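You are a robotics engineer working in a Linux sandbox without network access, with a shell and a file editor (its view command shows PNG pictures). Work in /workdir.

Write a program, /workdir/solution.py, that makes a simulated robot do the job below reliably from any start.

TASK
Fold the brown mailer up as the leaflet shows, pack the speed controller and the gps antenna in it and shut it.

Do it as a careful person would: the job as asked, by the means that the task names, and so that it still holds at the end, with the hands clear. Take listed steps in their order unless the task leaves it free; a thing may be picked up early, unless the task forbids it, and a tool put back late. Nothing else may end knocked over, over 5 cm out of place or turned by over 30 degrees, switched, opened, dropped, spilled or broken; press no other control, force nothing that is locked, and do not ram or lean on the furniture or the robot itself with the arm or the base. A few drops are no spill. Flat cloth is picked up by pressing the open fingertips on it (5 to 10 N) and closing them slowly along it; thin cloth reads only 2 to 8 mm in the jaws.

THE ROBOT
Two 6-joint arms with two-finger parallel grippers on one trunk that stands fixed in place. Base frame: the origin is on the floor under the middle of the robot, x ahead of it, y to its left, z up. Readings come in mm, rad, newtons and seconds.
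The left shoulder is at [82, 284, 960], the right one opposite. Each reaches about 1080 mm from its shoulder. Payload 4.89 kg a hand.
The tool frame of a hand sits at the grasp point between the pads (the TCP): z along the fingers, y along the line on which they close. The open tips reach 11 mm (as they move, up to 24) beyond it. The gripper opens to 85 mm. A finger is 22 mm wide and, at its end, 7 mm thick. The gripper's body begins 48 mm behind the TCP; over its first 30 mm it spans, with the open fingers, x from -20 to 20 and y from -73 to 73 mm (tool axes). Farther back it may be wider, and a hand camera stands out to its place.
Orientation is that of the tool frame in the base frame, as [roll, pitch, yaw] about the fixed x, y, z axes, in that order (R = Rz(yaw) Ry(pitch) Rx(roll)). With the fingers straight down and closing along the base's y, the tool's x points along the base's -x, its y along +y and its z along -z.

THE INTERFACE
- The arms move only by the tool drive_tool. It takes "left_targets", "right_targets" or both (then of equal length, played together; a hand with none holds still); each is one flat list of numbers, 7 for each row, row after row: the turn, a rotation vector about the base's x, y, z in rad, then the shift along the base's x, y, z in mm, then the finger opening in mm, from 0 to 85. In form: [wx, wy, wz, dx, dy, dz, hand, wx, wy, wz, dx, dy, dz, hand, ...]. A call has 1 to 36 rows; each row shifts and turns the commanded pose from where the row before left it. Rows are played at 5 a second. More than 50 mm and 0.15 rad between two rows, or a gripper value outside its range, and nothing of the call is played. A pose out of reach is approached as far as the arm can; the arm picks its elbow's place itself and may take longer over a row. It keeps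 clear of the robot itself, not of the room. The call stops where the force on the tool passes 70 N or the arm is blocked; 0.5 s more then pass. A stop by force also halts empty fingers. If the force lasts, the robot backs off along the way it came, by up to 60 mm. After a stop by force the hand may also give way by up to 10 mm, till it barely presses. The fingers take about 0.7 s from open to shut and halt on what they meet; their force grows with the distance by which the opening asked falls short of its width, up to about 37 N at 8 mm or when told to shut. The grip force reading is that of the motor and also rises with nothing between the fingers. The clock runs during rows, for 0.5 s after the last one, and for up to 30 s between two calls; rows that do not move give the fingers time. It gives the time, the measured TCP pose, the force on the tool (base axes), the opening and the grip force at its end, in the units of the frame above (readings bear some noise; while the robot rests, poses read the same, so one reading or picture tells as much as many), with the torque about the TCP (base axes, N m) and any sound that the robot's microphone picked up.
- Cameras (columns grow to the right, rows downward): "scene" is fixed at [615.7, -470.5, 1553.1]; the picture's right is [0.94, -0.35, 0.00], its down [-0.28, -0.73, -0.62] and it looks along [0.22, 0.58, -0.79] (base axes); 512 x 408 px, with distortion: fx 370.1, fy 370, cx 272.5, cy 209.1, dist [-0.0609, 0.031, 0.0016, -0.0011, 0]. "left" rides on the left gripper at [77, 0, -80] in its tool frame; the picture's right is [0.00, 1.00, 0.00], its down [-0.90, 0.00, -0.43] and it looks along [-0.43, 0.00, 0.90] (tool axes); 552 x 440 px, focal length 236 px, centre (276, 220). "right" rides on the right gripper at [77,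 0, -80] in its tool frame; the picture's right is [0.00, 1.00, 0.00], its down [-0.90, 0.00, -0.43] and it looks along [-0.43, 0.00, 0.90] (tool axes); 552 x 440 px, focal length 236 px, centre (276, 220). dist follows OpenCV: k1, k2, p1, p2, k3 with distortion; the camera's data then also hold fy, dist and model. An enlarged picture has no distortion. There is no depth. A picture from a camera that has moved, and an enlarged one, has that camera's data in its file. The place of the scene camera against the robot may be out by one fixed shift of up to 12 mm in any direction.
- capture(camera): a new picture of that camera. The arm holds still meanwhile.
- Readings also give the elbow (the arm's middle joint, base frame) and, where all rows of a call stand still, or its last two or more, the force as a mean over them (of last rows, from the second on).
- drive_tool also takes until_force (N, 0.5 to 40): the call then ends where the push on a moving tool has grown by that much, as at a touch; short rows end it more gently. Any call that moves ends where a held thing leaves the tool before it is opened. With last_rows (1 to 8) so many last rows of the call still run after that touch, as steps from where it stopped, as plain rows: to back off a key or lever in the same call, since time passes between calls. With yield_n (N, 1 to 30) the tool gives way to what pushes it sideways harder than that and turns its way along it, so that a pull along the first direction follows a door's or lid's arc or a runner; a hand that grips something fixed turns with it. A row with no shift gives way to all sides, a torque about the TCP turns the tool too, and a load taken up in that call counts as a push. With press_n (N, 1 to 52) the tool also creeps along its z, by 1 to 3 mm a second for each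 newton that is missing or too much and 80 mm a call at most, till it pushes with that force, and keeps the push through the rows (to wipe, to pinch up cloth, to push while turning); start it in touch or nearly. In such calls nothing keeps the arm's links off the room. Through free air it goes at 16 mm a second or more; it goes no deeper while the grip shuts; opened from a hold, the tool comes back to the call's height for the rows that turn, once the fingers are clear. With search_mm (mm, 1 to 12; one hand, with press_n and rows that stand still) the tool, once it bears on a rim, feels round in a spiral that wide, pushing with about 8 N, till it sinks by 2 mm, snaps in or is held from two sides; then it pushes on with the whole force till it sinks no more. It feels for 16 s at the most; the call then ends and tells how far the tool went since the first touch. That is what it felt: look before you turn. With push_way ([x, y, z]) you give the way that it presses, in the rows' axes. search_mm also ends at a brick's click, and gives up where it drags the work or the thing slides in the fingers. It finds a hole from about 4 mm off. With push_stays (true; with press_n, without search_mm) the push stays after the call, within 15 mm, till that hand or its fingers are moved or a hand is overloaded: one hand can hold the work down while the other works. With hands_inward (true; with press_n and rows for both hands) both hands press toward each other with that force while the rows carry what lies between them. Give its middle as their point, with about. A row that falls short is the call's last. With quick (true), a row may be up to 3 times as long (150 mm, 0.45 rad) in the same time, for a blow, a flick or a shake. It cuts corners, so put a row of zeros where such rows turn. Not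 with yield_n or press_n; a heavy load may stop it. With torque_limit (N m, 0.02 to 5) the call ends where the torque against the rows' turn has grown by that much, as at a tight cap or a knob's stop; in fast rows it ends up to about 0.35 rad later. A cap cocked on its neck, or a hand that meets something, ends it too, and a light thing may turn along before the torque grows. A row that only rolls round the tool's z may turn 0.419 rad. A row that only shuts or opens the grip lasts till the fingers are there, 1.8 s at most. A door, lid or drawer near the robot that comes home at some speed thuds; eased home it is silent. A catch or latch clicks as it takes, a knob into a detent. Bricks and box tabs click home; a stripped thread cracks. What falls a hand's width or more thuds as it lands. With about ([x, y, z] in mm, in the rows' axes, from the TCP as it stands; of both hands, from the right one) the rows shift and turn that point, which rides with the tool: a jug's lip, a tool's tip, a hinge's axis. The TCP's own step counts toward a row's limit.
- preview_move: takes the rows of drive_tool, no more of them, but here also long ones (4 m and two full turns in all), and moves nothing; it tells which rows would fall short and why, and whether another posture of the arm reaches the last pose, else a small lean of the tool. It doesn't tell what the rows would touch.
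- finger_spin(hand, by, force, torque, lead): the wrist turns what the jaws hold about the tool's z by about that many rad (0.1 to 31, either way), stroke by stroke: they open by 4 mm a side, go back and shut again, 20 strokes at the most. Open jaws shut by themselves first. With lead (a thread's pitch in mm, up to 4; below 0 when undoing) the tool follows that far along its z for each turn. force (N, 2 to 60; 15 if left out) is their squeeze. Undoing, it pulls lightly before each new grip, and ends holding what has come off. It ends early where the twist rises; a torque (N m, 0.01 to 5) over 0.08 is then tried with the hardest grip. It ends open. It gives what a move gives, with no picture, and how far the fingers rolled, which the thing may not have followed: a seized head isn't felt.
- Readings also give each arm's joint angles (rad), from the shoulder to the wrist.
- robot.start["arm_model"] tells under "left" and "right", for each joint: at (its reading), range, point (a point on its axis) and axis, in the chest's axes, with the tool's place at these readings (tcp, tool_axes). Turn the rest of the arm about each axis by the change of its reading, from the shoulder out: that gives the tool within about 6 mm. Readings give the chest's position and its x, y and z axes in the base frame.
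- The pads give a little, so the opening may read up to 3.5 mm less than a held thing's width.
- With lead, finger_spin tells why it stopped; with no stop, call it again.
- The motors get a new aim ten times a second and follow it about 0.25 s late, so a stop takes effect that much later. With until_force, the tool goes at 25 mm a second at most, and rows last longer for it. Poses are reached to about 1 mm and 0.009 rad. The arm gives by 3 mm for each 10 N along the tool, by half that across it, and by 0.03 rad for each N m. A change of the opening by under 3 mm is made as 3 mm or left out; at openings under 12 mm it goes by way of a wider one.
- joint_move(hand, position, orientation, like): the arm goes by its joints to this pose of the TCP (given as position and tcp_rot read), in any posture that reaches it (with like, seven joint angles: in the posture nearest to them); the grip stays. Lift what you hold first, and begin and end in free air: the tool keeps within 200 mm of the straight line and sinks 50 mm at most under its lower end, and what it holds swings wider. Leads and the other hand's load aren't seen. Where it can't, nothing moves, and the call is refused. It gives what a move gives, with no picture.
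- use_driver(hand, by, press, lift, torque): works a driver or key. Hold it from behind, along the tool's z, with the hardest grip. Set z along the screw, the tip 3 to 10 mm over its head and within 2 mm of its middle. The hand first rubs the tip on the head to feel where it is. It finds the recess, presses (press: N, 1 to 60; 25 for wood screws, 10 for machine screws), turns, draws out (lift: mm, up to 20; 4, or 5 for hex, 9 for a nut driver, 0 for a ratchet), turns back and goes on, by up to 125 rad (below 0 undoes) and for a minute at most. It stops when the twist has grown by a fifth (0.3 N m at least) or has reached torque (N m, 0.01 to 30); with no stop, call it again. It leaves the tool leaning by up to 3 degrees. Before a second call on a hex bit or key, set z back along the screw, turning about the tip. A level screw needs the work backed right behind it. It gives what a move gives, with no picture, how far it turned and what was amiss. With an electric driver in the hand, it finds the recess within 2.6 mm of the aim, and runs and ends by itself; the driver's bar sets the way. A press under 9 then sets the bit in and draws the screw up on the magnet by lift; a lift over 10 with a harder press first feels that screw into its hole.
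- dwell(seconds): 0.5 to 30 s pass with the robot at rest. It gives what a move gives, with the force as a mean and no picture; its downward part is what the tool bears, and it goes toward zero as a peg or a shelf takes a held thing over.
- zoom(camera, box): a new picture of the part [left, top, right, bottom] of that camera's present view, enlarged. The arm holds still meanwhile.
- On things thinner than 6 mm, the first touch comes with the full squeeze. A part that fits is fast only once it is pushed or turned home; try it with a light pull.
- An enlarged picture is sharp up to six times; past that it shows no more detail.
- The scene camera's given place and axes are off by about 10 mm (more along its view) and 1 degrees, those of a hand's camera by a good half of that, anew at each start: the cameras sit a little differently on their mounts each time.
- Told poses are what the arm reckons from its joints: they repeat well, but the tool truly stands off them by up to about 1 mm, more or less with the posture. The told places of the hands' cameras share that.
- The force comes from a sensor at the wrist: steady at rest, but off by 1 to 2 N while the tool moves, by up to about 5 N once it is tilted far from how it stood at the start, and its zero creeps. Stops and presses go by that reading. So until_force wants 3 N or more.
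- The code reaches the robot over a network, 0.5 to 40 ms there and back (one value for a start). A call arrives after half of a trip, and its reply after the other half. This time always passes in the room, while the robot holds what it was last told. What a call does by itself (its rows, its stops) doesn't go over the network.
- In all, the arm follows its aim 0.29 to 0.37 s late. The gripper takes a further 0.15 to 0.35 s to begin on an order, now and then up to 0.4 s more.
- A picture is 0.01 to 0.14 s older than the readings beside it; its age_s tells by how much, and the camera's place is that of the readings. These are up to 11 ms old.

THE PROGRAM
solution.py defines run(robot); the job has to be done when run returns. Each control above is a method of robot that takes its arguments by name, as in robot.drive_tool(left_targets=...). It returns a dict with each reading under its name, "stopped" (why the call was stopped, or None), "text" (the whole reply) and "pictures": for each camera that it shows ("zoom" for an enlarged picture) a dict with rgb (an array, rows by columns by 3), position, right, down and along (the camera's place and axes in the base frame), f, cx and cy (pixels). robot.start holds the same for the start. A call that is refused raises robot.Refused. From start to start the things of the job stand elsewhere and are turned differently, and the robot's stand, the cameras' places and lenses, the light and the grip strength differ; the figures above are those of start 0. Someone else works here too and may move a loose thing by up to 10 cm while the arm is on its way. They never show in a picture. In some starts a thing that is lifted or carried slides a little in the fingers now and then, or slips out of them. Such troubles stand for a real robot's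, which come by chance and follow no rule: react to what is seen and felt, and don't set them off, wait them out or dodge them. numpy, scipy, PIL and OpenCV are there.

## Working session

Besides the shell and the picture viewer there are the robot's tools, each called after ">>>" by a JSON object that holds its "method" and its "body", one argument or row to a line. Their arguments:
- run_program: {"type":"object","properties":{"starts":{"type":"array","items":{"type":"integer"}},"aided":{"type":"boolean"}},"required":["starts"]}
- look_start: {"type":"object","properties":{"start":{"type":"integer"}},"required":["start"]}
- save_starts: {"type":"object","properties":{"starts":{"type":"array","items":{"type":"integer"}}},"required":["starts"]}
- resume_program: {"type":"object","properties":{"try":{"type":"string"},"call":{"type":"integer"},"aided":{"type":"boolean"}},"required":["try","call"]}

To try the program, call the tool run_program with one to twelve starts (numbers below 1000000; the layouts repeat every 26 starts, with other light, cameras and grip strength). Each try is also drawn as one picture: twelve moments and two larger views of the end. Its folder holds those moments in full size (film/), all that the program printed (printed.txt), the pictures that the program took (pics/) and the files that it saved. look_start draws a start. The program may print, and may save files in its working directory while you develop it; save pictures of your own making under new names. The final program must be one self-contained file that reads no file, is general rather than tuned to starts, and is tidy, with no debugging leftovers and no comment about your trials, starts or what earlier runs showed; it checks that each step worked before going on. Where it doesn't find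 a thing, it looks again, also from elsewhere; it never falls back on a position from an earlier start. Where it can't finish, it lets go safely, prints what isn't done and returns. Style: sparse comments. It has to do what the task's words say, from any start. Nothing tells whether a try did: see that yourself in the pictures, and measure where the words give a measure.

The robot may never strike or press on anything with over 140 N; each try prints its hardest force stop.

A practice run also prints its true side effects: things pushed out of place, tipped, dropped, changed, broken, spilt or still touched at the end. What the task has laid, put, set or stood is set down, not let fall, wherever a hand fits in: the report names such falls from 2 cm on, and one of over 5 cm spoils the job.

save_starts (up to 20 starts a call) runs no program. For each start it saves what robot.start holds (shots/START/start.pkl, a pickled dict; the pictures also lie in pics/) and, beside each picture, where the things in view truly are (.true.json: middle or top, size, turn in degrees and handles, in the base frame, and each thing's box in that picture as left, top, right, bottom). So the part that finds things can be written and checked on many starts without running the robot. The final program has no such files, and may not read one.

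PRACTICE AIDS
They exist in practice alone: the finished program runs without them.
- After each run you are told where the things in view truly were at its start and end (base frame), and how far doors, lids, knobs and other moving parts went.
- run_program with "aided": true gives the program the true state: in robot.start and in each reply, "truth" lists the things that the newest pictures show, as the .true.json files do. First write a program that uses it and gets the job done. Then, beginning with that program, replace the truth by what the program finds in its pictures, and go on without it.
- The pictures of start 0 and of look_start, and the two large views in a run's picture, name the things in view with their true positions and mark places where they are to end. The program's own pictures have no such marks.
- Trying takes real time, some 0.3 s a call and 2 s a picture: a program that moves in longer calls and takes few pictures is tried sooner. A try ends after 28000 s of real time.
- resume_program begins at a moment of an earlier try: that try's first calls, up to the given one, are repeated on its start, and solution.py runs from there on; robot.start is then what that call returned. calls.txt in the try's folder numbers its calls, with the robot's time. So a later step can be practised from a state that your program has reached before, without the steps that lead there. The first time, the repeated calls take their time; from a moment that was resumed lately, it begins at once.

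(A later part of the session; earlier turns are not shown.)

>>> {"method": "run_program", "body": {
  "starts": [1058,1059,1060,1061,1062,1063,1064,1065]
}}

```text
start 1058: the program ran to its end; ended at 487 s after 230 calls; force stops 0; side effects: none; picture: runs/058_start1058/film.png
truly, at the start (base frame, mm): brown mailer middle [760.0, -36.0, 741.0], turned -111.0 degrees; speed controller middle [659.0, 339.0, 748.0], turned 134.0 degrees; brown mailer inside top [764.0, -37.0, 743.0], turned -111.0 degrees; gps antenna middle [655.0, -370.0, 748.0], turned 37.0 degrees; brown mailer right inner wall middle [697.0, -202.0, 741.0], turned to -0.0 degrees (shut 90.0, open 0.0); brown mailer right wall top middle [709.0, -172.0, 741.0], turned to -0.0 degrees (shut 90.0, open 0.0); brown mailer right front ear middle [650.0, -104.0, 741.0], turned to -0.0 degrees (shut 90.0, open 0.0); brown mailer right outer wall middle [720.0, -142.0, 741.0], turned to -0.0 degrees (shut 90.0, open 0.0); brown mailer right back ear middle [798.0, -160.0, 741.0], turned to 0.0 degrees (shut 90.0, open 0.0); brown mailer left front ear middle [722.0, 88.0, 741.0], turned to -0.0 degrees (shut 90.0, open 0.0); brown mailer front wall middle [685.0, -7.0, 741.0], turned to 0.0 degrees (shut 90.0, open 0.0); brown mailer right lid wing middle [878.0, -180.0, 741.0], turned to 0.0 degrees (shut 90.0, open 0.0); brown mailer back wall middle [836.0, -64.0, 741.0], turned to -0.0 degrees (shut 90.0, open 0.0)
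truly, at the end (base frame, mm): brown mailer lid middle [713.0, 0.0, 798.0], turned to 91.4 degrees (shut 90.0, open 0.0); brown mailer left wall top middle [714.0, -80.0, 801.0], turned to 89.8 degrees (shut 90.0, open 0.0); brown mailer right wall top middle [712.0, 80.0, 801.0], turned to 89.8 degrees (shut 90.0, open 0.0); brown mailer front wall middle [765.0, 1.0, 771.0], turned to 89.2 degrees (shut 90.0, open 0.0); brown mailer tuck flap middle [762.0, 1.0, 770.0], turned to 88.1 degrees (shut 90.0, open 0.0); brown mailer left lid wing middle [713.0, -72.0, 777.0], turned to 89.0 degrees (shut 90.0, open 0.0); brown mailer right lid wing middle [711.0, 72.0, 777.0], turned to 89.1 degrees (shut 90.0, open 0.0); brown mailer left inner wall middle [714.0, -76.0, 772.0], turned to 89.5 degrees (shut 90.0, open 0.0); brown mailer right inner wall middle [712.0, 76.0, 772.0], turned to 89.5 degrees (shut 90.0, open 0.0); brown mailer back wall middle [662.0, -1.0, 771.0], turned to 91.2 degrees (shut 90.0, open 0.0); brown mailer left outer wall middle [714.0, -84.0, 771.0], turned to 89.5 degrees (shut 90.0, open 0.0); brown mailer right outer wall middle [712.0, 83.0, 771.0], turned to 89.5 degrees (shut 90.0, open 0.0); leaflet middle [1134.0, -15.0, 873.0], turned -98.0 degrees
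truly, parts that move: brown mailer right inner wall turns from 90 (shut) to 0 (open) degrees: -0 at the start, -0.1 to 110.9 on the way, 89.5 at the end; brown mailer right wall top turns from 90 (shut) to 0 (open) degrees: -0 at the start, -0.1 to 99.2 on the way, 89.8 at the end; brown mailer right front ear turns from 90 (shut) to 0 (open) degrees: -0 at the start, -0 to 90 on the way, 89.4 at the end; brown mailer right outer wall turns from 90 (shut) to 0 (open) degrees: -0 at the start, -1.7 to 90.4 on the way, 89.5 at the end; brown mailer right back ear turns from 90 (shut) to 0 (open) degrees: 0 at the start, 0 to 90 on the way, 89.4 at the end; brown mailer left front ear turns from 90 (shut) to 0 (open) degrees: -0 at the start, -0 to 90 on the way, 89.4 at the end; brown mailer front wall turns from 90 (shut) to 0 (open) degrees: 0 at the start, -0.1 to 118.4 on the way, 89.2 at the end; brown mailer right lid wing turns from 90 (shut) to 0 (open) degrees: 0 at the start, 0 to 89.1 on the way, 89.1 at the end
The mailer is packed and shut.

start 1059: the program ran to its end; ended at 480 s after 225 calls; force stops 0; side effects: none; picture: runs/058_start1059/film.png
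truly, at the start (base frame, mm): brown mailer middle [796.0, 93.0, 741.0], turned -137.0 degrees; speed controller middle [833.0, 398.0, 748.0], turned 149.0 degrees; brown mailer inside top [799.0, 90.0, 743.0], turned -137.0 degrees; gps antenna middle [774.0, -212.0, 748.0], turned -74.0 degrees; brown mailer left front ear middle [817.0, 221.0, 741.0], turned to -0.0 degrees (shut 90.0, open 0.0); brown mailer front wall middle [741.0, 152.0, 741.0], turned to 0.0 degrees (shut 90.0, open 0.0); brown mailer right inner wall middle [665.0, -28.0, 741.0], turned to -0.0 degrees (shut 90.0, open 0.0); brown mailer right wall top middle [689.0, -6.0, 741.0], turned to -0.0 degrees (shut 90.0, open 0.0); brown mailer right front ear middle [667.0, 82.0, 741.0], turned to -0.0 degrees (shut 90.0, open 0.0); brown mailer left outer wall middle [879.0, 170.0, 741.0], turned to -0.0 degrees (shut 90.0, open 0.0); brown mailer right outer wall middle [713.0, 16.0, 741.0], turned to -0.0 degrees (shut 90.0, open 0.0); brown mailer left wall top middle [903.0, 192.0, 741.0], turned to -0.0 degrees (shut 90.0, open 0.0); brown mailer left inner wall middle [926.0, 214.0, 741.0], turned to -0.0 degrees (shut 90.0, open 0.0); brown mailer right back ear middle [775.0, -35.0, 741.0], turned to 0.0 degrees (shut 90.0, open 0.0); brown mailer right lid wing middle [836.0, -89.0, 741.0], turned to 0.0 degrees (shut 90.0, open 0.0); brown mailer left back ear middle [925.0, 104.0, 741.0], turned to 0.0 degrees (shut 90.0, open 0.0)
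truly, at the end (base frame, mm): brown mailer middle [714.0, 0.0, 741.0], turned 92.0 degrees; brown mailer lid middle [714.0, 0.0, 798.0], turned to 91.3 degrees (shut 90.0, open 0.0); brown mailer right wall top middle [712.0, 80.0, 801.0], turned to 89.5 degrees (shut 90.0, open 0.0); brown mailer left wall top middle [716.0, -80.0, 801.0], turned to 89.2 degrees (shut 90.0, open 0.0); brown mailer front wall middle [766.0, 2.0, 771.0], turned to 89.1 degrees (shut 90.0, open 0.0); brown mailer tuck flap middle [763.0, 2.0, 770.0], turned to 88.2 degrees (shut 90.0, open 0.0); brown mailer right lid wing middle [711.0, 72.0, 777.0], turned to 89.0 degrees (shut 90.0, open 0.0); brown mailer left lid wing middle [715.0, -72.0, 777.0], turned to 89.0 degrees (shut 90.0, open 0.0); brown mailer right inner wall middle [712.0, 77.0, 772.0], turned to 89.8 degrees (shut 90.0, open 0.0); brown mailer left inner wall middle [716.0, -76.0, 772.0], turned to 90.2 degrees (shut 90.0, open 0.0); brown mailer back wall middle [663.0, -1.0, 771.0], turned to 91.3 degrees (shut 90.0, open 0.0); brown mailer right outer wall middle [712.0, 84.0, 771.0], turned to 89.5 degrees (shut 90.0, open 0.0); brown mailer left outer wall middle [717.0, -83.0, 771.0], turned to 89.5 degrees (shut 90.0, open 0.0); leaflet middle [1167.0, -47.0, 873.0], turned -96.0 degrees
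truly, parts that move: brown mailer left front ear turns from 90 (shut) to 0 (open) degrees: -0 at the start, -0 to 90 on the way, 89.4 at the end; brown mailer front wall turns from 90 (shut) to 0 (open) degrees: 0 at the start, -0.6 to 118.3 on the way, 89.1 at the end; brown mailer right inner wall turns from 90 (shut) to 0 (open) degrees: -0 at the start, -0 to 110.8 on the way, 89.8 at the end; brown mailer right wall top turns from 90 (shut) to 0 (open) degrees: -0 at the start, -0.1 to 99 on the way, 89.5 at the end; brown mailer right front ear turns from 90 (shut) to 0 (open) degrees: -0 at the start, -0 to 90 on the way, 89.4 at the end; brown mailer left outer wall turns from 90 (shut) to 0 (open) degrees: -0 at the start, -0.7 to 90.4 on the way, 89.5 at the end; brown mailer right outer wall turns from 90 (shut) to 0 (open) degrees: -0 at the start, -1.8 to 90.4 on the way, 89.5 at the end; brown mailer left wall top turns from 90 (shut) to 0 (open) degrees: -0 at the start, -0.1 to 98.8 on the way, 89.2 at the end
The mailer is packed and shut.

start 1060: the program ran to its end; ended at 498 s after 231 calls; force stops 0; side effects: none; picture: runs/058_start1060/film.png
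truly, at the start (base frame, mm): brown mailer middle [786.0, -25.0, 741.0], turned -119.0 degrees; speed controller middle [903.0, 371.0, 748.0], turned -110.0 degrees; brown mailer inside top [789.0, -27.0, 743.0], turned -119.0 degrees; gps antenna middle [701.0, -323.0, 748.0], turned 174.0 degrees; brown mailer right inner wall middle [699.0, -180.0, 741.0], turned to -0.0 degrees (shut 90.0, open 0.0); brown mailer right wall top middle [714.0, -152.0, 741.0], turned to -0.0 degrees (shut 90.0, open 0.0); brown mailer right outer wall middle [731.0, -123.0, 741.0], turned to -0.0 degrees (shut 90.0, open 0.0); brown mailer right back ear middle [805.0, -153.0, 741.0], turned to 0.0 degrees (shut 90.0, open 0.0); brown mailer left front ear middle [766.0, 104.0, 741.0], turned to -0.0 degrees (shut 90.0, open 0.0); brown mailer right front ear middle [666.0, -75.0, 741.0], turned to -0.0 degrees (shut 90.0, open 0.0); brown mailer right lid wing middle [880.0, -185.0, 741.0], turned to 0.0 degrees (shut 90.0, open 0.0); brown mailer front wall middle [715.0, 15.0, 741.0], turned to 0.0 degrees (shut 90.0, open 0.0); brown mailer left wall top middle [857.0, 103.0, 741.0], turned to -0.0 degrees (shut 90.0, open 0.0); brown mailer left outer wall middle [841.0, 74.0, 741.0], turned to -0.0 degrees (shut 90.0, open 0.0); brown mailer left inner wall middle [873.0, 131.0, 741.0], turned to -0.0 degrees (shut 90.0, open 0.0); brown mailer back wall middle [857.0, -64.0, 741.0], turned to -0.0 degrees (shut 90.0, open 0.0)
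truly, at the end (base frame, mm): brown mailer middle [711.0, -4.0, 741.0], turned 92.0 degrees; brown mailer lid middle [711.0, -4.0, 798.0], turned to 91.4 degrees (shut 90.0, open 0.0); brown mailer right wall top middle [708.0, 76.0, 801.0], turned to 89.5 degrees (shut 90.0, open 0.0); brown mailer left wall top middle [714.0, -84.0, 801.0], turned to 89.1 degrees (shut 90.0, open 0.0); brown mailer front wall middle [763.0, -2.0, 771.0], turned to 89.1 degrees (shut 90.0, open 0.0); brown mailer tuck flap middle [760.0, -2.0, 770.0], turned to 88.2 degrees (shut 90.0, open 0.0); brown mailer right lid wing middle [707.0, 68.0, 777.0], turned to 89.0 degrees (shut 90.0, open 0.0); brown mailer left lid wing middle [713.0, -77.0, 777.0], turned to 89.0 degrees (shut 90.0, open 0.0); brown mailer right inner wall middle [708.0, 72.0, 772.0], turned to 89.8 degrees (shut 90.0, open 0.0); brown mailer left inner wall middle [714.0, -81.0, 772.0], turned to 90.2 degrees (shut 90.0, open 0.0); brown mailer back wall middle [660.0, -6.0, 771.0], turned to 91.3 degrees (shut 90.0, open 0.0); brown mailer right outer wall middle [708.0, 79.0, 771.0], turned to 89.5 degrees (shut 90.0, open 0.0); brown mailer left outer wall middle [715.0, -88.0, 771.0], turned to 89.5 degrees (shut 90.0, open 0.0)
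truly, parts that move: brown mailer right inner wall turns from 90 (shut) to 0 (open) degrees: -0 at the start, -0 to 109.3 on the way, 89.8 at the end; brown mailer right wall top turns from 90 (shut) to 0 (open) degrees: -0 at the start, -0.1 to 99.3 on the way, 89.5 at the end; brown mailer right outer wall turns from 90 (shut) to 0 (open) degrees: -0 at the start, -1.5 to 90.4 on the way, 89.5 at the end; brown mailer right back ear turns from 90 (shut) to 0 (open) degrees: 0 at the start, 0 to 90 on the way, 89.4 at the end; brown mailer left front ear turns from 90 (shut) to 0 (open) degrees: -0 at the start, -0 to 90 on the way, 89.4 at the end; brown mailer right front ear turns from 90 (shut) to 0 (open) degrees: -0 at the start, -0 to 90 on the way, 89.4 at the end; brown mailer right lid wing turns from 90 (shut) to 0 (open) degrees: 0 at the start, 0 to 89.1 on the way, 89 at the end; brown mailer front wall turns from 90 (shut) to 0 (open) degrees: 0 at the start, -0.4 to 118.4 on the way, 89.1 at the end
The mailer is packed and shut.

start 1061: the program ran to its end; ended at 519 s after 248 calls; force stops 0; side effects: none; picture: runs/058_start1061/film.png
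truly, at the start (base frame, mm): brown mailer middle [763.0, -112.0, 741.0], turned -99.0 degrees; speed controller middle [878.0, 174.0, 748.0], turned -142.0 degrees; brown mailer inside top [767.0, -112.0, 743.0], turned -99.0 degrees; gps antenna middle [714.0, -392.0, 748.0], turned 34.0 degrees; brown mailer right inner wall middle [735.0, -287.0, 741.0], turned to -0.0 degrees (shut 90.0, open 0.0); brown mailer left front ear middle [700.0, 2.0, 741.0], turned to -0.0 degrees (shut 90.0, open 0.0); brown mailer right wall top middle [740.0, -256.0, 741.0], turned to -0.0 degrees (shut 90.0, open 0.0); brown mailer left inner wall middle [791.0, 64.0, 741.0], turned to -0.0 degrees (shut 90.0, open 0.0); brown mailer left wall top middle [786.0, 32.0, 741.0], turned to -0.0 degrees (shut 90.0, open 0.0); brown mailer right outer wall middle [745.0, -223.0, 741.0], turned to -0.0 degrees (shut 90.0, open 0.0); brown mailer left outer wall middle [781.0, 0.0, 741.0], turned to -0.0 degrees (shut 90.0, open 0.0); brown mailer right front ear middle [668.0, -201.0, 741.0], turned to -0.0 degrees (shut 90.0, open 0.0); brown mailer front wall middle [683.0, -99.0, 741.0], turned to 0.0 degrees (shut 90.0, open 0.0); brown mailer right back ear middle [826.0, -225.0, 741.0], turned to 0.0 degrees (shut 90.0, open 0.0); brown mailer left back ear middle [858.0, -23.0, 741.0], turned to 0.0 degrees (shut 90.0, open 0.0); brown mailer right lid wing middle [907.0, -229.0, 741.0], turned to 0.0 degrees (shut 90.0, open 0.0)
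truly, at the end (base frame, mm): brown mailer middle [707.0, -2.0, 741.0], turned 92.0 degrees; brown mailer lid middle [707.0, -2.0, 798.0], turned to 91.3 degrees (shut 90.0, open 0.0); brown mailer right wall top middle [704.0, 78.0, 801.0], turned to 89.3 degrees (shut 90.0, open 0.0); brown mailer left wall top middle [711.0, -82.0, 801.0], turned to 90.2 degrees (shut 90.0, open 0.0); brown mailer front wall middle [759.0, 0.0, 771.0], turned to 89.1 degrees (shut 90.0, open 0.0); brown mailer tuck flap middle [756.0, 0.0, 770.0], turned to 88.2 degrees (shut 90.0, open 0.0); brown mailer right lid wing middle [703.0, 70.0, 777.0], turned to 89.0 degrees (shut 90.0, open 0.0); brown mailer left lid wing middle [709.0, -74.0, 777.0], turned to 89.0 degrees (shut 90.0, open 0.0); brown mailer right inner wall middle [704.0, 74.0, 772.0], turned to 90.1 degrees (shut 90.0, open 0.0); brown mailer left inner wall middle [711.0, -78.0, 772.0], turned to 89.1 degrees (shut 90.0, open 0.0); brown mailer back wall middle [657.0, -4.0, 771.0], turned to 91.3 degrees (shut 90.0, open 0.0); brown mailer right outer wall middle [704.0, 81.0, 771.0], turned to 89.5 degrees (shut 90.0, open 0.0); brown mailer left outer wall middle [711.0, -86.0, 771.0], turned to 89.5 degrees (shut 90.0, open 0.0); leaflet middle [1177.0, 5.0, 873.0], turned -84.0 degrees
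truly, parts that move: brown mailer right inner wall turns from 90 (shut) to 0 (open) degrees: -0 at the start, -0 to 110.5 on the way, 90.1 at the end; brown mailer left front ear turns from 90 (shut) to 0 (open) degrees: -0 at the start, -0 to 89.8 on the way, 89.4 at the end; brown mailer right wall top turns from 90 (shut) to 0 (open) degrees: -0 at the start, -0.1 to 99.3 on the way, 89.3 at the end; brown mailer left inner wall turns from 90 (shut) to 0 (open) degrees: -0 at the start, -0 to 108.7 on the way, 89.1 at the end; brown mailer left wall top turns from 90 (shut) to 0 (open) degrees: -0 at the start, -0.2 to 99.3 on the way, 90.2 at the end; brown mailer right outer wall turns from 90 (shut) to 0 (open) degrees: -0 at the start, -1.7 to 90.4 on the way, 89.5 at the end; brown mailer left outer wall turns from 90 (shut) to 0 (open) degrees: -0 at the start, -0.8 to 90.3 on the way, 89.5 at the end; brown mailer right front ear turns from 90 (shut) to 0 (open) degrees: -0 at the start, -0 to 90 on the way, 89.4 at the end
The mailer is packed and shut.

start 1062: the program ran to its end; ended at 465 s after 215 calls; force stops 0; side effects: none; picture: runs/058_start1062/film.png
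truly, at the start (base frame, mm): brown mailer middle [777.0, -52.0, 741.0], turned -56.0 degrees; speed controller middle [801.0, 381.0, 748.0], turned -39.0 degrees; brown mailer inside top [781.0, -50.0, 743.0], turned -56.0 degrees; gps antenna middle [764.0, -340.0, 748.0], turned 39.0 degrees; brown mailer left inner wall middle [678.0, 95.0, 741.0], turned to -0.0 degrees (shut 90.0, open 0.0); brown mailer left wall top middle [696.0, 69.0, 741.0], turned to -0.0 degrees (shut 90.0, open 0.0); brown mailer right front ear middle [769.0, -181.0, 741.0], turned to -0.0 degrees (shut 90.0, open 0.0); brown mailer left back ear middle [786.0, 78.0, 741.0], turned to 0.0 degrees (shut 90.0, open 0.0); brown mailer left outer wall middle [714.0, 42.0, 741.0], turned to -0.0 degrees (shut 90.0, open 0.0); brown mailer left lid wing middle [858.0, 116.0, 741.0], turned to 0.0 degrees (shut 90.0, open 0.0); brown mailer front wall middle [711.0, -97.0, 741.0], turned to 0.0 degrees (shut 90.0, open 0.0); brown mailer right inner wall middle [877.0, -199.0, 741.0], turned to -0.0 degrees (shut 90.0, open 0.0); brown mailer right wall top middle [859.0, -173.0, 741.0], turned to -0.0 degrees (shut 90.0, open 0.0); brown mailer left front ear middle [654.0, -12.0, 741.0], turned to -0.0 degrees (shut 90.0, open 0.0); brown mailer right outer wall middle [841.0, -145.0, 741.0], turned to -0.0 degrees (shut 90.0, open 0.0)
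truly, at the end (base frame, mm): brown mailer middle [716.0, -2.0, 741.0], turned 94.0 degrees; brown mailer lid middle [715.0, -2.0, 798.0], turned to 91.3 degrees (shut 90.0, open 0.0); brown mailer left wall top middle [721.0, -82.0, 801.0], turned to 88.9 degrees (shut 90.0, open 0.0); brown mailer right wall top middle [710.0, 78.0, 801.0], turned to 89.2 degrees (shut 90.0, open 0.0); brown mailer front wall middle [767.0, 2.0, 771.0], turned to 89.1 degrees (shut 90.0, open 0.0); brown mailer tuck flap middle [764.0, 2.0, 770.0], turned to 88.2 degrees (shut 90.0, open 0.0); brown mailer left lid wing middle [720.0, -74.0, 777.0], turned to 89.0 degrees (shut 90.0, open 0.0); brown mailer right lid wing middle [709.0, 70.0, 777.0], turned to 89.0 degrees (shut 90.0, open 0.0); brown mailer left inner wall middle [721.0, -78.0, 772.0], turned to 90.4 degrees (shut 90.0, open 0.0); brown mailer right inner wall middle [710.0, 74.0, 772.0], turned to 90.1 degrees (shut 90.0, open 0.0); brown mailer back wall middle [665.0, -6.0, 771.0], turned to 91.3 degrees (shut 90.0, open 0.0); brown mailer left outer wall middle [722.0, -85.0, 771.0], turned to 89.5 degrees (shut 90.0, open 0.0); brown mailer right outer wall middle [709.0, 81.0, 771.0], turned to 89.5 degrees (shut 90.0, open 0.0); leaflet middle [1177.0, -84.0, 873.0], turned -92.0 degrees
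truly, parts that move: brown mailer left inner wall turns from 90 (shut) to 0 (open) degrees: -0 at the start, -0 to 109 on the way, 90.4 at the end; brown mailer left wall top turns from 90 (shut) to 0 (open) degrees: -0 at the start, -0.1 to 99.3 on the way, 88.9 at the end; brown mailer right front ear turns from 90 (shut) to 0 (open) degrees: -0 at the start, -0 to 90 on the way, 89.4 at the end; brown mailer left back ear turns from 90 (shut) to 0 (open) degrees: 0 at the start, 0 to 90 on the way, 89.5 at the end; brown mailer left outer wall turns from 90 (shut) to 0 (open) degrees: -0 at the start, -0.3 to 90.4 on the way, 89.5 at the end; brown mailer left lid wing turns from 90 (shut) to 0 (open) degrees: 0 at the start, -1.4 to 89 on the way, 89 at the end; brown mailer front wall turns from 90 (shut) to 0 (open) degrees: 0 at the start, -0.9 to 117.7 on the way, 89.1 at the end; brown mailer right inner wall turns from 90 (shut) to 0 (open) degrees: -0 at the start, -0 to 110.6 on the way, 90.1 at the end
The mailer is packed and shut.

start 1063: the program ran to its end; ended at 485 s after 230 calls; force stops 0; side effects: none; picture: runs/058_start1063/film.png
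truly, at the start (base frame, mm): brown mailer middle [732.0, -55.0, 741.0], turned -127.0 degrees; speed controller middle [842.0, 370.0, 748.0], turned 103.0 degrees; brown mailer inside top [735.0, -58.0, 743.0], turned -127.0 degrees; gps antenna middle [670.0, -286.0, 748.0], turned -105.0 degrees; brown mailer right inner wall middle [624.0, -197.0, 741.0], turned to -0.0 degrees (shut 90.0, open 0.0); brown mailer right wall top middle [643.0, -172.0, 741.0], turned to -0.0 degrees (shut 90.0, open 0.0); brown mailer right outer wall middle [663.0, -145.0, 741.0], turned to -0.0 degrees (shut 90.0, open 0.0); brown mailer right back ear middle [733.0, -185.0, 741.0], turned to 0.0 degrees (shut 90.0, open 0.0); brown mailer right front ear middle [606.0, -89.0, 741.0], turned to -0.0 degrees (shut 90.0, open 0.0); brown mailer right lid wing middle [803.0, -227.0, 741.0], turned to 0.0 degrees (shut 90.0, open 0.0); brown mailer back wall middle [796.0, -105.0, 741.0], turned to -0.0 degrees (shut 90.0, open 0.0); brown mailer front wall middle [667.0, -7.0, 741.0], turned to 0.0 degrees (shut 90.0, open 0.0); brown mailer left front ear middle [730.0, 74.0, 741.0], turned to -0.0 degrees (shut 90.0, open 0.0); brown mailer lid middle [859.0, -152.0, 741.0], turned to -0.0 degrees (shut 90.0, open 0.0)
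truly, at the end (base frame, mm): brown mailer middle [716.0, -1.0, 741.0], turned 92.0 degrees; brown mailer lid middle [715.0, -1.0, 798.0], turned to 91.3 degrees (shut 90.0, open 0.0); brown mailer left wall top middle [719.0, -81.0, 801.0], turned to 89.8 degrees (shut 90.0, open 0.0); brown mailer right wall top middle [712.0, 79.0, 800.0], turned to 92.5 degrees (shut 90.0, open 0.0); brown mailer front wall middle [767.0, 1.0, 771.0], turned to 89.1 degrees (shut 90.0, open 0.0); brown mailer tuck flap middle [764.0, 1.0, 770.0], turned to 88.2 degrees (shut 90.0, open 0.0); brown mailer right lid wing middle [712.0, 71.0, 777.0], turned to 89.0 degrees (shut 90.0, open 0.0); brown mailer left lid wing middle [717.0, -73.0, 777.0], turned to 89.0 degrees (shut 90.0, open 0.0); brown mailer left inner wall middle [719.0, -77.0, 772.0], turned to 89.5 degrees (shut 90.0, open 0.0); brown mailer right inner wall middle [712.0, 75.0, 772.0], turned to 86.8 degrees (shut 90.0, open 0.0); brown mailer back wall middle [665.0, -3.0, 771.0], turned to 91.3 degrees (shut 90.0, open 0.0); brown mailer right outer wall middle [712.0, 82.0, 771.0], turned to 89.5 degrees (shut 90.0, open 0.0); brown mailer left outer wall middle [719.0, -85.0, 771.0], turned to 89.5 degrees (shut 90.0, open 0.0); leaflet middle [1113.0, -115.0, 873.0], turned -105.0 degrees
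truly, parts that move: brown mailer right inner wall turns from 90 (shut) to 0 (open) degrees: -0 at the start, -0 to 111.7 on the way, 86.8 at the end; brown mailer right wall top turns from 90 (shut) to 0 (open) degrees: -0 at the start, -0.1 to 99.2 on the way, 92.5 at the end; brown mailer right outer wall turns from 90 (shut) to 0 (open) degrees: -0 at the start, -1.8 to 90.4 on the way, 89.5 at the end; brown mailer right back ear turns from 90 (shut) to 0 (open) degrees: 0 at the start, 0 to 90 on the way, 89.4 at the end; brown mailer right front ear turns from 90 (shut) to 0 (open) degrees: -0 at the start, -0 to 90 on the way, 89.4 at the end; brown mailer right lid wing turns from 90 (shut) to 0 (open) degrees: 0 at the start, 0 to 89.1 on the way, 89 at the end; brown mailer back wall turns from 90 (shut) to 0 (open) degrees: -0 at the start, -0 to 122.7 on the way, 91.3 at the end; brown mailer front wall turns from 90 (shut) to 0 (open) degrees: 0 at the start, -0.6 to 118.3 on the way, 89.1 at the end
The mailer is packed and shut.

start 1064: the program ran to its end; ended at 550 s after 267 calls; force stops 0; side effects: none; picture: runs/058_start1064/film.png
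truly, at the start (base frame, mm): brown mailer middle [768.0, 89.0, 741.0], turned -33.0 degrees; speed controller middle [659.0, 389.0, 748.0], turned 140.0 degrees; brown mailer inside top [770.0, 92.0, 743.0], turned -33.0 degrees; gps antenna middle [869.0, -314.0, 748.0], turned -164.0 degrees; brown mailer left lid wing middle [777.0, 274.0, 741.0], turned to 0.0 degrees (shut 90.0, open 0.0); brown mailer left back ear middle [725.0, 211.0, 741.0], turned to 0.0 degrees (shut 90.0, open 0.0); brown mailer left inner wall middle [619.0, 186.0, 741.0], turned to -0.0 degrees (shut 90.0, open 0.0); brown mailer left wall top middle [646.0, 168.0, 741.0], turned to -0.0 degrees (shut 90.0, open 0.0); brown mailer left outer wall middle [673.0, 150.0, 741.0], turned to -0.0 degrees (shut 90.0, open 0.0); brown mailer front wall middle [724.0, 21.0, 741.0], turned to 0.0 degrees (shut 90.0, open 0.0); brown mailer right front ear middle [811.0, -34.0, 741.0], turned to -0.0 degrees (shut 90.0, open 0.0); brown mailer lid middle [855.0, 223.0, 741.0], turned to -0.0 degrees (shut 90.0, open 0.0); brown mailer back wall middle [812.0, 157.0, 741.0], turned to -0.0 degrees (shut 90.0, open 0.0); brown mailer tuck flap middle [896.0, 287.0, 741.0], turned to -0.0 degrees (shut 90.0, open 0.0); brown mailer left front ear middle [639.0, 78.0, 741.0], turned to -0.0 degrees (shut 90.0, open 0.0); brown mailer right outer wall middle [863.0, 27.0, 741.0], turned to -0.0 degrees (shut 90.0, open 0.0)
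truly, at the end (base frame, mm): brown mailer middle [711.0, -1.0, 741.0], turned 91.0 degrees; brown mailer lid middle [711.0, -1.0, 798.0], turned to 91.4 degrees (shut 90.0, open 0.0); brown mailer right wall top middle [709.0, 79.0, 801.0], turned to 89.7 degrees (shut 90.0, open 0.0); brown mailer left wall top middle [713.0, -81.0, 801.0], turned to 89.5 degrees (shut 90.0, open 0.0); brown mailer front wall middle [763.0, 0.0, 771.0], turned to 89.2 degrees (shut 90.0, open 0.0); brown mailer tuck flap middle [760.0, 0.0, 770.0], turned to 88.2 degrees (shut 90.0, open 0.0); brown mailer right lid wing middle [708.0, 71.0, 777.0], turned to 89.0 degrees (shut 90.0, open 0.0); brown mailer left lid wing middle [712.0, -73.0, 777.0], turned to 89.0 degrees (shut 90.0, open 0.0); brown mailer right inner wall middle [709.0, 75.0, 772.0], turned to 89.6 degrees (shut 90.0, open 0.0); brown mailer left inner wall middle [713.0, -77.0, 772.0], turned to 89.8 degrees (shut 90.0, open 0.0); brown mailer back wall middle [660.0, -2.0, 771.0], turned to 91.3 degrees (shut 90.0, open 0.0); brown mailer right outer wall middle [709.0, 83.0, 771.0], turned to 89.5 degrees (shut 90.0, open 0.0); brown mailer left outer wall middle [713.0, -84.0, 771.0], turned to 89.5 degrees (shut 90.0, open 0.0); leaflet middle [1069.0, -35.0, 873.0], turned -109.0 degrees
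truly, parts that move: brown mailer left lid wing turns from 90 (shut) to 0 (open) degrees: 0 at the start, -1.5 to 89 on the way, 89 at the end; brown mailer left back ear turns from 90 (shut) to 0 (open) degrees: 0 at the start, 0 to 90 on the way, 89.5 at the end; brown mailer left inner wall turns from 90 (shut) to 0 (open) degrees: -0 at the start, -0 to 101.1 on the way, 89.8 at the end; brown mailer left wall top turns from 90 (shut) to 0 (open) degrees: -0 at the start, -0.1 to 99.1 on the way, 89.5 at the end; brown mailer left outer wall turns from 90 (shut) to 0 (open) degrees: -0 at the start, -0.2 to 90.4 on the way, 89.5 at the end; brown mailer front wall turns from 90 (shut) to 0 (open) degrees: 0 at the start, -0.8 to 118 on the way, 89.2 at the end; brown mailer right front ear turns from 90 (shut) to 0 (open) degrees: -0 at the start, -0 to 90 on the way, 89.4 at the end; brown mailer lid turns from 90 (shut) to 0 (open) degrees: -0 at the start, -1.4 to 91.4 on the way, 91.4 at the end
The mailer is packed and shut.

start 1065: the program ran to its end; ended at 446 s after 208 calls; force stops 0; side effects: none; picture: runs/058_start1065/film.png
truly, at the start (base frame, mm): brown mailer middle [732.0, 51.0, 741.0], turned -123.0 degrees; speed controller middle [942.0, 331.0, 748.0], turned -79.0 degrees; brown mailer inside top [736.0, 49.0, 743.0], turned -123.0 degrees; gps antenna middle [732.0, -201.0, 748.0], turned -53.0 degrees; brown mailer right inner wall middle [634.0, -97.0, 741.0], turned to -0.0 degrees (shut 90.0, open 0.0); brown mailer right wall top middle [652.0, -70.0, 741.0], turned to -0.0 degrees (shut 90.0, open 0.0); brown mailer right back ear middle [742.0, -78.0, 741.0], turned to 0.0 degrees (shut 90.0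, open 0.0); brown mailer right lid wing middle [815.0, -115.0, 741.0], turned to 0.0 degrees (shut 90.0, open 0.0); brown mailer right outer wall middle [670.0, -43.0, 741.0], turned to -0.0 degrees (shut 90.0, open 0.0); brown mailer right front ear middle [609.0, 10.0, 741.0], turned to -0.0 degrees (shut 90.0, open 0.0); brown mailer lid middle [866.0, -37.0, 741.0], turned to -0.0 degrees (shut 90.0, open 0.0); brown mailer back wall middle [800.0, 6.0, 741.0], turned to -0.0 degrees (shut 90.0, open 0.0); brown mailer tuck flap middle [929.0, -79.0, 741.0], turned to -0.0 degrees (shut 90.0, open 0.0)
truly, at the end (base frame, mm): brown mailer middle [713.0, -3.0, 741.0], turned 92.0 degrees; brown mailer lid middle [712.0, -3.0, 798.0], turned to 91.4 degrees (shut 90.0, open 0.0); brown mailer left wall top middle [716.0, -83.0, 801.0], turned to 89.9 degrees (shut 90.0, open 0.0); brown mailer right wall top middle [709.0, 77.0, 801.0], turned to 88.5 degrees (shut 90.0, open 0.0); brown mailer front wall middle [765.0, -1.0, 771.0], turned to 89.2 degrees (shut 90.0, open 0.0); brown mailer tuck flap middle [761.0, -1.0, 770.0], turned to 88.2 degrees (shut 90.0, open 0.0); brown mailer left lid wing middle [714.0, -75.0, 777.0], turned to 89.0 degrees (shut 90.0, open 0.0); brown mailer right lid wing middle [709.0, 69.0, 777.0], turned to 89.0 degrees (shut 90.0, open 0.0); brown mailer left inner wall middle [716.0, -79.0, 772.0], turned to 89.4 degrees (shut 90.0, open 0.0); brown mailer right inner wall middle [710.0, 73.0, 772.0], turned to 90.8 degrees (shut 90.0, open 0.0); brown mailer back wall middle [662.0, -5.0, 771.0], turned to 91.2 degrees (shut 90.0, open 0.0); brown mailer left outer wall middle [716.0, -87.0, 771.0], turned to 89.5 degrees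 (shut 90.0, open 0.0); brown mailer right outer wall middle [709.0, 80.0, 771.0], turned to 89.5 degrees (shut 90.0, open 0.0); leaflet middle [1139.0, 187.0, 873.0], turned -96.0 degrees
truly, parts that move: brown mailer right inner wall turns from 90 (shut) to 0 (open) degrees: -0 at the start, -0 to 109.6 on the way, 90.8 at the end; brown mailer right wall top turns from 90 (shut) to 0 (open) degrees: -0 at the start, -0 to 99.1 on the way, 88.5 at the end; brown mailer right back ear turns from 90 (shut) to 0 (open) degrees: 0 at the start, 0 to 90 on the way, 89.4 at the end; brown mailer right lid wing turns from 90 (shut) to 0 (open) degrees: 0 at the start, -0.1 to 89.1 on the way, 89 at the end; brown mailer right outer wall turns from 90 (shut) to 0 (open) degrees: -0 at the start, -1.7 to 90.4 on the way, 89.5 at the end; brown mailer right front ear turns from 90 (shut) to 0 (open) degrees: -0 at the start, -0 to 90 on the way, 89.4 at the end; brown mailer lid turns from 90 (shut) to 0 (open) degrees: -0 at the start, -1.4 to 91.4 on the way, 91.4 at the end; brown mailer back wall turns from 90 (shut) to 0 (open) degrees: -0 at the start, -0 to 122.9 on the way, 91.2 at the end
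The mailer is packed and shut.
```

```bash
cd /workdir && sed -n 420,800p solution.py
```

```text
def turn_between(a, b):
    return Rotation.from_matrix(b[1] @ a[1].T).as_rotvec()


def straight(a, b, step):
    turn = turn_between(a, b)
    n = int(np.ceil(max(norm(b[0] - a[0]) / step, norm(turn) / 0.14, 1)))
    return [(a[0] + t * (b[0] - a[0]), rot(turn, np.degrees(t)) @ a[1], a[2] + t * (b[2] - a[2]))
            for t in np.arange(1, n + 1) / n]


def swing_and_twist(pose, near):
    """The tool's tilt from the vertical as a rotation vector, and its twist about the vertical closest to near."""
    axis = np.cross(-Z, pose[1][:, 2])
    swing = axis / max(norm(axis), 1e-9) * np.degrees(np.arctan2(norm(axis), -pose[1][2, 2]))
    return np.append(swing, near + wrap(heading(rot(swing, -1) @ pose[1] @ -X) - near))


class Arms:
    def __init__(self, robot):
        self.robot, self.reading, self.clicks = robot, robot.start, 0
        self.aim = {hand: opened(self.measured(hand), np.clip(self.width(hand), 0, 85)) for hand in HANDS}

    def measured(self, hand):
        axes = Rotation.from_euler('xyz', self.reading[hand + '_tcp_rot']).as_matrix()
        return vec(*self.reading[hand + '_position']), axes

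    def width(self, hand):
        return self.reading[hand + '_width']

    def sync(self, hand):
        self.aim[hand] = opened(self.measured(hand), self.aim[hand][2])

    def play(self, rows, **options):
        self.reading = self.robot.drive_tool(**{hand + '_targets': [float(v) for row in r for v in row]
                                                for hand, r in rows.items()}, **options)
        self.clicks += 'click' in self.reading['text']
        return self.reading['stopped']

    def drive(self, ways, step=45, **options):
        """Leads each hand straight from pose to pose. Tells whether an until_force move ended at a touch."""
        fine = {hand: [pose for a, b in zip([self.aim[hand], *way], way) for pose in straight(a, b, step)]
                for hand, way in ways.items()}
        count = max(map(len, fine.values()))
        fine = {hand: way + way[-1:] * (count - len(way)) for hand, way in fine.items()}
        for first in range(0, count, 36):
            rows = {}
            for hand, way in fine.items():
                part = [self.aim[hand], *way[first:first + 36]]
                rows[hand] = [(*turn_between(a, b), *(b[0] - a[0]), b[2]) for a, b in zip(part, part[1:])]
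                self.aim[hand] = part[-1]
            stopped = self.play(rows, **options)
            if stopped:
                row = re.search(r'in row (\d+)', self.reading['text'])
                done = first + int(row.group(1)) if row else count
                for hand, way in fine.items():
                    self.aim[hand] = opened(self.measured(hand), way[min(done, count) - 1][2])
                if 'left the tool' in self.reading['text']:
                    return done < count and self.drive({h: way[done:] for h, way in fine.items()}, step, **options)
                if 'until_force' in options:
                    return True
                raise Failed(f'the arm was stopped ({stopped})')
        for hand in ways:
            if norm(self.measured(hand)[0] - self.aim[hand][0]) > 25 and 'press_n' not in options:
                raise Failed(f'the {hand} hand fell short')
        return False

    def move(self, hand, poses, frame=ORIGIN, **options):
        return self.drive({hand: [place(frame, pose) for pose in poses]}, **options)

    def travel(self, ways):
        """Through free air, twisting the way round that the wrist can follow."""
        glides = {}
        for hand, way in ways.items():
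            self.sync(hand)
            joints, a, glides[hand] = np.degrees(self.reading[hand + '_joint angles']), self.aim[hand], []
            begin = swing_and_twist(a, HANDS[hand] * (joints[6] - joints[0]))
            for b in way:
                end = swing_and_twist(b, -20 * HANDS[hand])
                n = int(np.ceil(max(norm(b[0] - a[0]) / 44, norm(end - begin) / 7.5, 1)))
                for t in np.arange(1, n + 1) / n:
                    *swing, twist = begin + t * (end - begin)
                    axes = rot(swing, 1) @ rot(Z, twist) @ DOWN
                    glides[hand].append((a[0] + t * (b[0] - a[0]), axes, a[2] + t * (b[2] - a[2])))
                a, begin = b, end
        self.drive(glides)

    def grip(self, hand, width):
        self.drive({hand: [opened(self.aim[hand], width)]})
        return self.width(hand)

    def withdraw(self, hand, by):
        self.drive({hand: [backed(self.aim[hand], by)]})

    def press(self, hands, force, **options):
        if self.play({hand: [(0, 0, 0, 0, 0, 0, self.aim[hand][2])] * 7 for hand in hands},
                     press_n=force, push_way=[0, 0, -1], **options):
            raise Failed(f"the arm was stopped ({self.reading['stopped']})")
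        for hand in hands:
            self.sync(hand)


# ---------------------------------------------------------------- finger paths in the mailer's frame

def front_pinch(width=0, radius=15):
    """The right hand on the front wall, in the coordinates of the flat blank."""
    return swung(tips(FRONT + (-42, 0, radius), -90, 25, 180, width), FRONT, X, 90)


def scoop_path():
    """One finger under the overhanging front wall, then up with it and in along it."""
    raised = swung(ORIGIN, FRONT, -X, 35)
    axes = place(raised, front_pinch())[1]
    lifting = [(vec(-42, y, z) - axes @ vec(0, -15, tip_length(30)), axes, 30) for y, z in (
        (-160, 70), (-150, 35), (-128, -13), (-99, -13), (-97, 0), (-92, 12), (-86, 22))]
    return lifting + [place(raised, pose) for pose in (
        shifted(front_pinch(16, 32), (0, 0, 6.5)), shifted(front_pinch(8, 20), (0, 0, 2.5)), front_pinch(6))]


def ear_path(s, wall, lean):
    """Sweeps the ear on side s of the front (-1) or back (1) wall, which leans out by lean, well past square."""
    path = []
    for angle, radius, height, bearing in (
            (-35, 64, 20, -15), (-50, 52, 20, -15), (0, 32, 20, -5), (30, 30, 20, 0), (60, 30, 20, 5), (90, 30, 20, 10),
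            (115, 32, 19, 15), (135, 33, 17, 20), (156, 33, 14, 25)):
        inward = radius * sin(angle)
        y, z = 51.5 + height * sin(lean) - inward * cos(lean), 1.5 + height * cos(lean) + inward * sin(lean)
        point = vec(s * (80 + radius * cos(angle)), wall * y, max(z, 13) - 2.5)
        path.append(tips(point, s * 30, 45, 90 - s * (90 + wall * bearing)))
    clear = shifted(path[-1], (0, -8 * wall, 0))
    return [backed(path[0], 100), *path, clear, backed(clear, 110)]


def at_wall(s, x, z, width=0, y=5, lean=0, spin=2, tilt=22):
    """The inner pad's tip at x, z by side wall s, the hand tilted away from the back wall."""
    point = vec(s * x, y, z)
    return swung(tips(point, s * spin, lean, 90 - 90 * s, width, s), point, X, tilt)


def raise_path(s):
    """Stands the side flap up from behind while the mailer lies on its back."""
    behind = at_wall(s, 180, -40, spin=30, tilt=90)
    return [shifted(behind, (0, -100, 0)), behind] + [
        at_wall(s, 83.3 + 100 * cos(a) + gap * sin(a), 1.5 + 100 * sin(a) - gap * cos(a), 0, 5, lean, spin, tilt)
        for a, gap, lean, spin, tilt in ((10, 20, 3, 28, 88), (25, 20, 8, 25, 82), (45, 18, 15, 22, 70),
                                         (60, 16, 20, 20, 60), (75, 13, 22, 17, 52), (90, 11, 20, 15, 45))]


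def roll_paths(s):
    """Bends the flap over the ears and down, then swings it upright from low down while the jaws rise."""
    over = [at_wall(s, 75, 100, 10, 5, 15, 12, 38), at_wall(s, 58, 92, 35, 5, 8, 8, 30),
            at_wall(s, 47, 78, 60, 5, 0, 3, 25)]
    over += [at_wall(s, *p) for p in ((44, 64, 60), (44, 48, 60), (43, 32, 60), (44, 18, 56))]
    squeeze = [at_wall(s, *p) for p in ((50, 14, 46), (55, 14, 38), (59, 15, 32), (62, 17, 27), (65, 19, 23),
                                        (68, 22, 19), (71, 25, 14))]
    return over, [pose for pose in squeeze for _ in range(2)]


def wing_path(s):
    """Pushes low down, where it does not bend the lid, and waits for the crease to set."""
    path = [tips(vec(s * (72 + radius * cos(angle)), 51.5 - radius * sin(angle), z), s * 30, 45,
                 90 - s * (90 + bearing))
            for angle, radius, z, bearing in ((-45, 42, 90, -10), (0, 34, 90, -5), (30, 32, 90, 0), (60, 32, 90, 5),
                                              (90, 32, 91, 10), (115, 33, 94, 15), (135, 34, 97, 20),
                                              (160, 34, 98, 25))]
    clear = shifted(path[-1], (0, -12, 0))
    return [backed(path[0], 100), *path, *path[-1:] * 7, clear, backed(clear, 120)]


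def tuck_path():
    sweep = [(51.5 - radius * sin(angle), 160.2 + radius * cos(angle))
             for angle, radius in ((-35, 42), (0, 33), (30, 33), (60, 33), (90, 33), (115, 33), (115, 33))]
    return [tips(vec(-10, y, z), -90) for y, z in [(80, 235), *sweep, (18, 235)]]


def on_lid(angle, radius, above=CARD / 2):
    return vec(0, 51.5, 60.4) + rot(X, angle) @ (0, above, radius)


def astride(lid, flap, lean, lever=33):
    """One fingertip on the lid, the other on the tuck flap, bending the crease between them to flap."""
    point = on_lid(lid, 99.8, 0) + rot(X, lid + flap) @ (0, CARD / 2, lever)
    width = (on_lid(lid, 0) - point) @ rot(X, lid)[:, 1] / cos(lid - lean)
    return tips(point, -90, lean, -90, width, -1)


def shut_path():
    """Brings the lid down with the flap bent well in, and lets the flap go once it is behind the front wall."""
    start = astride(0, 114, 0, 36)
    way = [shifted(start, (0, 3, 85)), shifted(start, (0, 2, 20)), start]
    way += [astride(lid, min(119, 184 - lid), lid / 5.5) for lid in range(6, 70, 3)]
    way += [tips(on_lid(lid, 45), -90, lean, -90, width, 1) for lid, lean, width in (
        (73, 11, 58), (76, 9, 58), (80, 6, 66), (85, 3, 72), (90, 0, 72), (96, 0, 72), (96, 0, 72))]
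    return way + [shifted(way[-1], 120 * Z)]
# ---------------------------------------------------------------- the job

WORK_Y = -100.0
SWEPT_RADIUS = 290.0
PRESS_POINTS = [vec(s * x, y, 0) for s in (1, -1) for x, y in (
    (178, 0), (113, 0), (50, 0), (50, -78), (100, -75), (55, 80), (100, 75), (50, 175), (90, 162), (35, 232))]
SLOTS = {'speed controller': (1, 1), 'gps antenna': (-1, -4)}
LID_CREASES = {'lid': 6, 'tuck': 15, ('wing', 1): 10, ('wing', -1): 10}


class Job:
    def __init__(self, robot):
        self.arms = Arms(robot)
        self.mounts = {hand: np.zeros(6) for hand in HANDS}
        self.mailer = self.edge = self.held = None
        self.items = {}

    # ---- looking

    def capture(self, hand):
        return View(self.arms.robot.capture(camera=hand)['pictures'][hand], hand, self.mounts[hand])

    def look(self, poses):
        self.arms.travel({hand: [drawn_in(hand, pose)] for hand, pose in poses.items()})
        return [self.capture(hand) for hand in poses]

    def aside(self, hand):
        return lookout(vec(self.edge + 130, HANDS[hand] * 330, TABLE), 370, -90 * HANDS[hand], 10)

    def rest(self, hand):
        self.arms.travel({hand: [self.aside(hand)]})

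    def note_items(self, views):
        for view in views:
            for name, frame in find_items(view).items():
                if view.hand == ITEMS[name][0] or name not in self.items:
                    self.items[name] = frame

    def survey(self):
        """Finds the blank and the table's edge, and calibrates both hand cameras on the blank."""
        for y, pitch in ((290, 10), (200, 20), (360, 5), (250, 15)):
            for mount in self.mounts.values():
                mount[:] = 0
            wide = {hand: lookout(vec(800, s * y, TABLE), 370, -90 * s, pitch) for hand, s in HANDS.items()}
            views = self.look(wide)
            mailer, agreement = refine(views, search_blank(views))
            self.edge = find_edge(views)
            if agreement < 0.15 or self.edge is None:
                continue
            self.arms.travel({'right': [shifted(wide['right'], (-60, y - 480, 0))]})
            for hand, s in HANDS.items():
                for twist, distance in ((80, 330), (0, 260), (-90, 330)):
                    views += self.look({hand: lookout(mailer.middle, distance, twist * s, 20)})
                self.arms.travel({hand: [shifted(wide[hand], (-60, s * (480 - y), 0))]})
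            for _ in range(2):
                self.mailer, agreement = refine(views, mailer, mounts=self.mounts)
                mailer = self.mailer
            self.edge = find_edge(views)
            if agreement > 0.7 and self.edge:
                return self.note_items(views[:2])
        raise Failed('the flat mailer was not found')

    def find_blank(self):
        for distance, pitch in ((330, 10), (380, 20), (300, 0)):
            views = self.look({hand: lookout(self.mailer.middle + (0, s * 60, 0), distance, -90 * s, pitch, 12 * s)
                               for hand, s in HANDS.items()})
            self.note_items(views)
            for guess in (lambda: climb(views, self.mailer, 16), lambda: search_blank(views)):
                mailer, agreement = refine(views, guess())
                if agreement > 0.7:
                    self.mailer = mailer
                    return
        raise Failed('the flat mailer was lost from sight')

    def observe(self, hands, loose, distance=340):
        """The mailer as the free hands see it from their sides."""
        fits = []
        for pitch in (0, 18, -12, 9):
            target = carry(self.mailer.panel['bottom'], (0, 10, 40))
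            views = self.look({hand: lookout(target, distance, -90 * HANDS[hand], pitch, 30 * HANDS[hand])
                               for hand in hands})
            mailer, agreement = refine(views, self.mailer, loose)
            fits.append((mailer, agreement))
            other = scan(views, mailer if agreement > 0.65 else climb(views, self.mailer, 32), loose)
            if other is not mailer:
                fits.append(refine(views, other, loose))
            mailer, agreement = max(fits, key=lambda fit: fit[1])
            if agreement > 0.72:
                break
        if agreement < 0.55:
            raise Failed('the mailer does not look as it should')
        return mailer

    # ---- the two items

    def find_item(self, name):
        hand = ITEMS[name][0]
        s = HANDS[hand]
        spots = [self.items.pop(name)[0]] if name in self.items else []
        spots += [vec(self.edge + x, s * y, TABLE) for x, y in ((180, 330), (130, 130), (300, 250), (100, 450))]
        for spot in spots:
            distance = 400 if norm(spot - self.mailer.middle) < 220 else 330
            found = find_items(self.look({hand: lookout(spot, distance, -90 * s, 15)})[0])
            if name in found:
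                return found[name]
        raise Failed(f'the {name} was not found')

    def choose_grasp(self, name, item):
        """The item's frame turned as suits the hand best, and the open grasp in that frame."""
        hand, width = ITEMS[name]
        outward = from_shoulder(hand, item[0])
        lean = np.clip((norm(outward) - 860) / 5, 9, 32)
        grasp = tips(vec(0, 0, 5 + 11 * sin(lean)), -90, lean, 180, width)
        options = [((item[0], item[1] @ rot(Z, turn)), opened(grasp, width + spare))
                   for turn in range(0, 360, 15 if name == 'gps antenna' else 180) for spare in (28, 8)]
        return max(options, key=lambda o: min(room_for(place(*o), self.mailer), 15) + o[1][2] / 10
                   + o[0][1][:, 0] @ outward / norm(outward))

    def holds(self, name):
        hand, width = ITEMS[name]
        return abs(self.arms.width(hand) - width + 1) < 5

    def pick(self, name):
        """Lifts the item a little. Returns the hand's pose in the item's frame."""
        arms, (hand, width) = self.arms, ITEMS[name]
        item = self.items.get(name) or self.find_item(name)
        for _ in range(7):
            self.items[name] = item
            item, grasp = self.choose_grasp(name, item)
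            above = place(item, backed(grasp, 85))
            arms.travel({hand: [drawn_in(hand, shifted(above, 140 * Z)), above]})
            seen = find_items(self.capture(hand), item[0][2]).get(name)
            if seen is None or norm(seen[0] - item[0]) > 25:
                arms.withdraw(hand, 100)
                item = seen or self.find_item(name)
                continue
            turn = 0 if name == 'gps antenna' else wrap(2 * heading(item[1].T @ seen[1][:, 0])) / 2
            item = (seen[0], item[1] @ rot(Z, turn))
            arms.move(hand, [backed(grasp, 75)], item)
            if not arms.move(hand, [grasp], item, until_force=8):
                arms.grip(hand, width - 12)
                if self.holds(name):
                    arms.move(hand, [shifted(arms.aim[hand], 20 * Z)])
                if self.holds(name):
                    return opened(grasp, width - 12)
            arms.grip(hand, grasp[2])
            arms.withdraw(hand, 120)
        raise Failed(f'the {name} could not be picked up')

    def set_down(self, name, pose, spare):
        """Lowers the held item till it touches and lets go, unless it has met something too high up."""
        arms, (hand, width) = self.arms, ITEMS[name]
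        arms.move(hand, [shifted(pose, -2 * Z)], until_force=4)
        if self.holds(name) and arms.aim[hand][0][2] > pose[0][2] + 10:
            return False
        arms.grip(hand, width + spare)
        clear = backed(arms.aim[hand], 25)
        arms.move(hand, [clear, shifted(clear, 65 * Z)])
        return True

    def room_at(self, spot):
        """How far spot lies outside what the mailer and the hands will sweep."""
        stops = [self.mailer.middle, vec(self.edge + 110, WORK_Y, TABLE), vec(*self.work_place(20), TABLE)]
        way = np.vstack([np.linspace(a, b, 10) for a, b in zip(stops, stops[1:])])
        return np.linalg.norm(way - spot, axis=1).min() - SWEPT_RADIUS

    def clear_way(self):
        """Puts aside any item that the mailer would shove."""
        for name, (hand, _) in ITEMS.items():
            s = HANDS[hand]
            for attempt in range(5):
                if name not in self.items:
                    self.items[name] = self.find_item(name)
                spot = self.items[name][0]
                if self.room_at(spot) > 0 and norm(from_shoulder(hand, spot)) < 900:
                    break
                if attempt == 4:
                    raise Failed(f'the {name} could not be moved out of the way')
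                grasp = self.pick(name)
                parks = (flat(self.edge + 85, s * y, 0) for y in range(300, 900, 10))
                self.items[name] = next(park for park in parks if self.room_at(park[0]) > 25)
                pose = place(self.items[name], grasp)
                self.arms.travel({hand: [shifted(pose, 20 * Z)]})
                if not self.set_down(name, pose, 20):
                    raise Failed(f'there is no room to put the {name} aside')
                self.items[name] = self.find_item(name)
```

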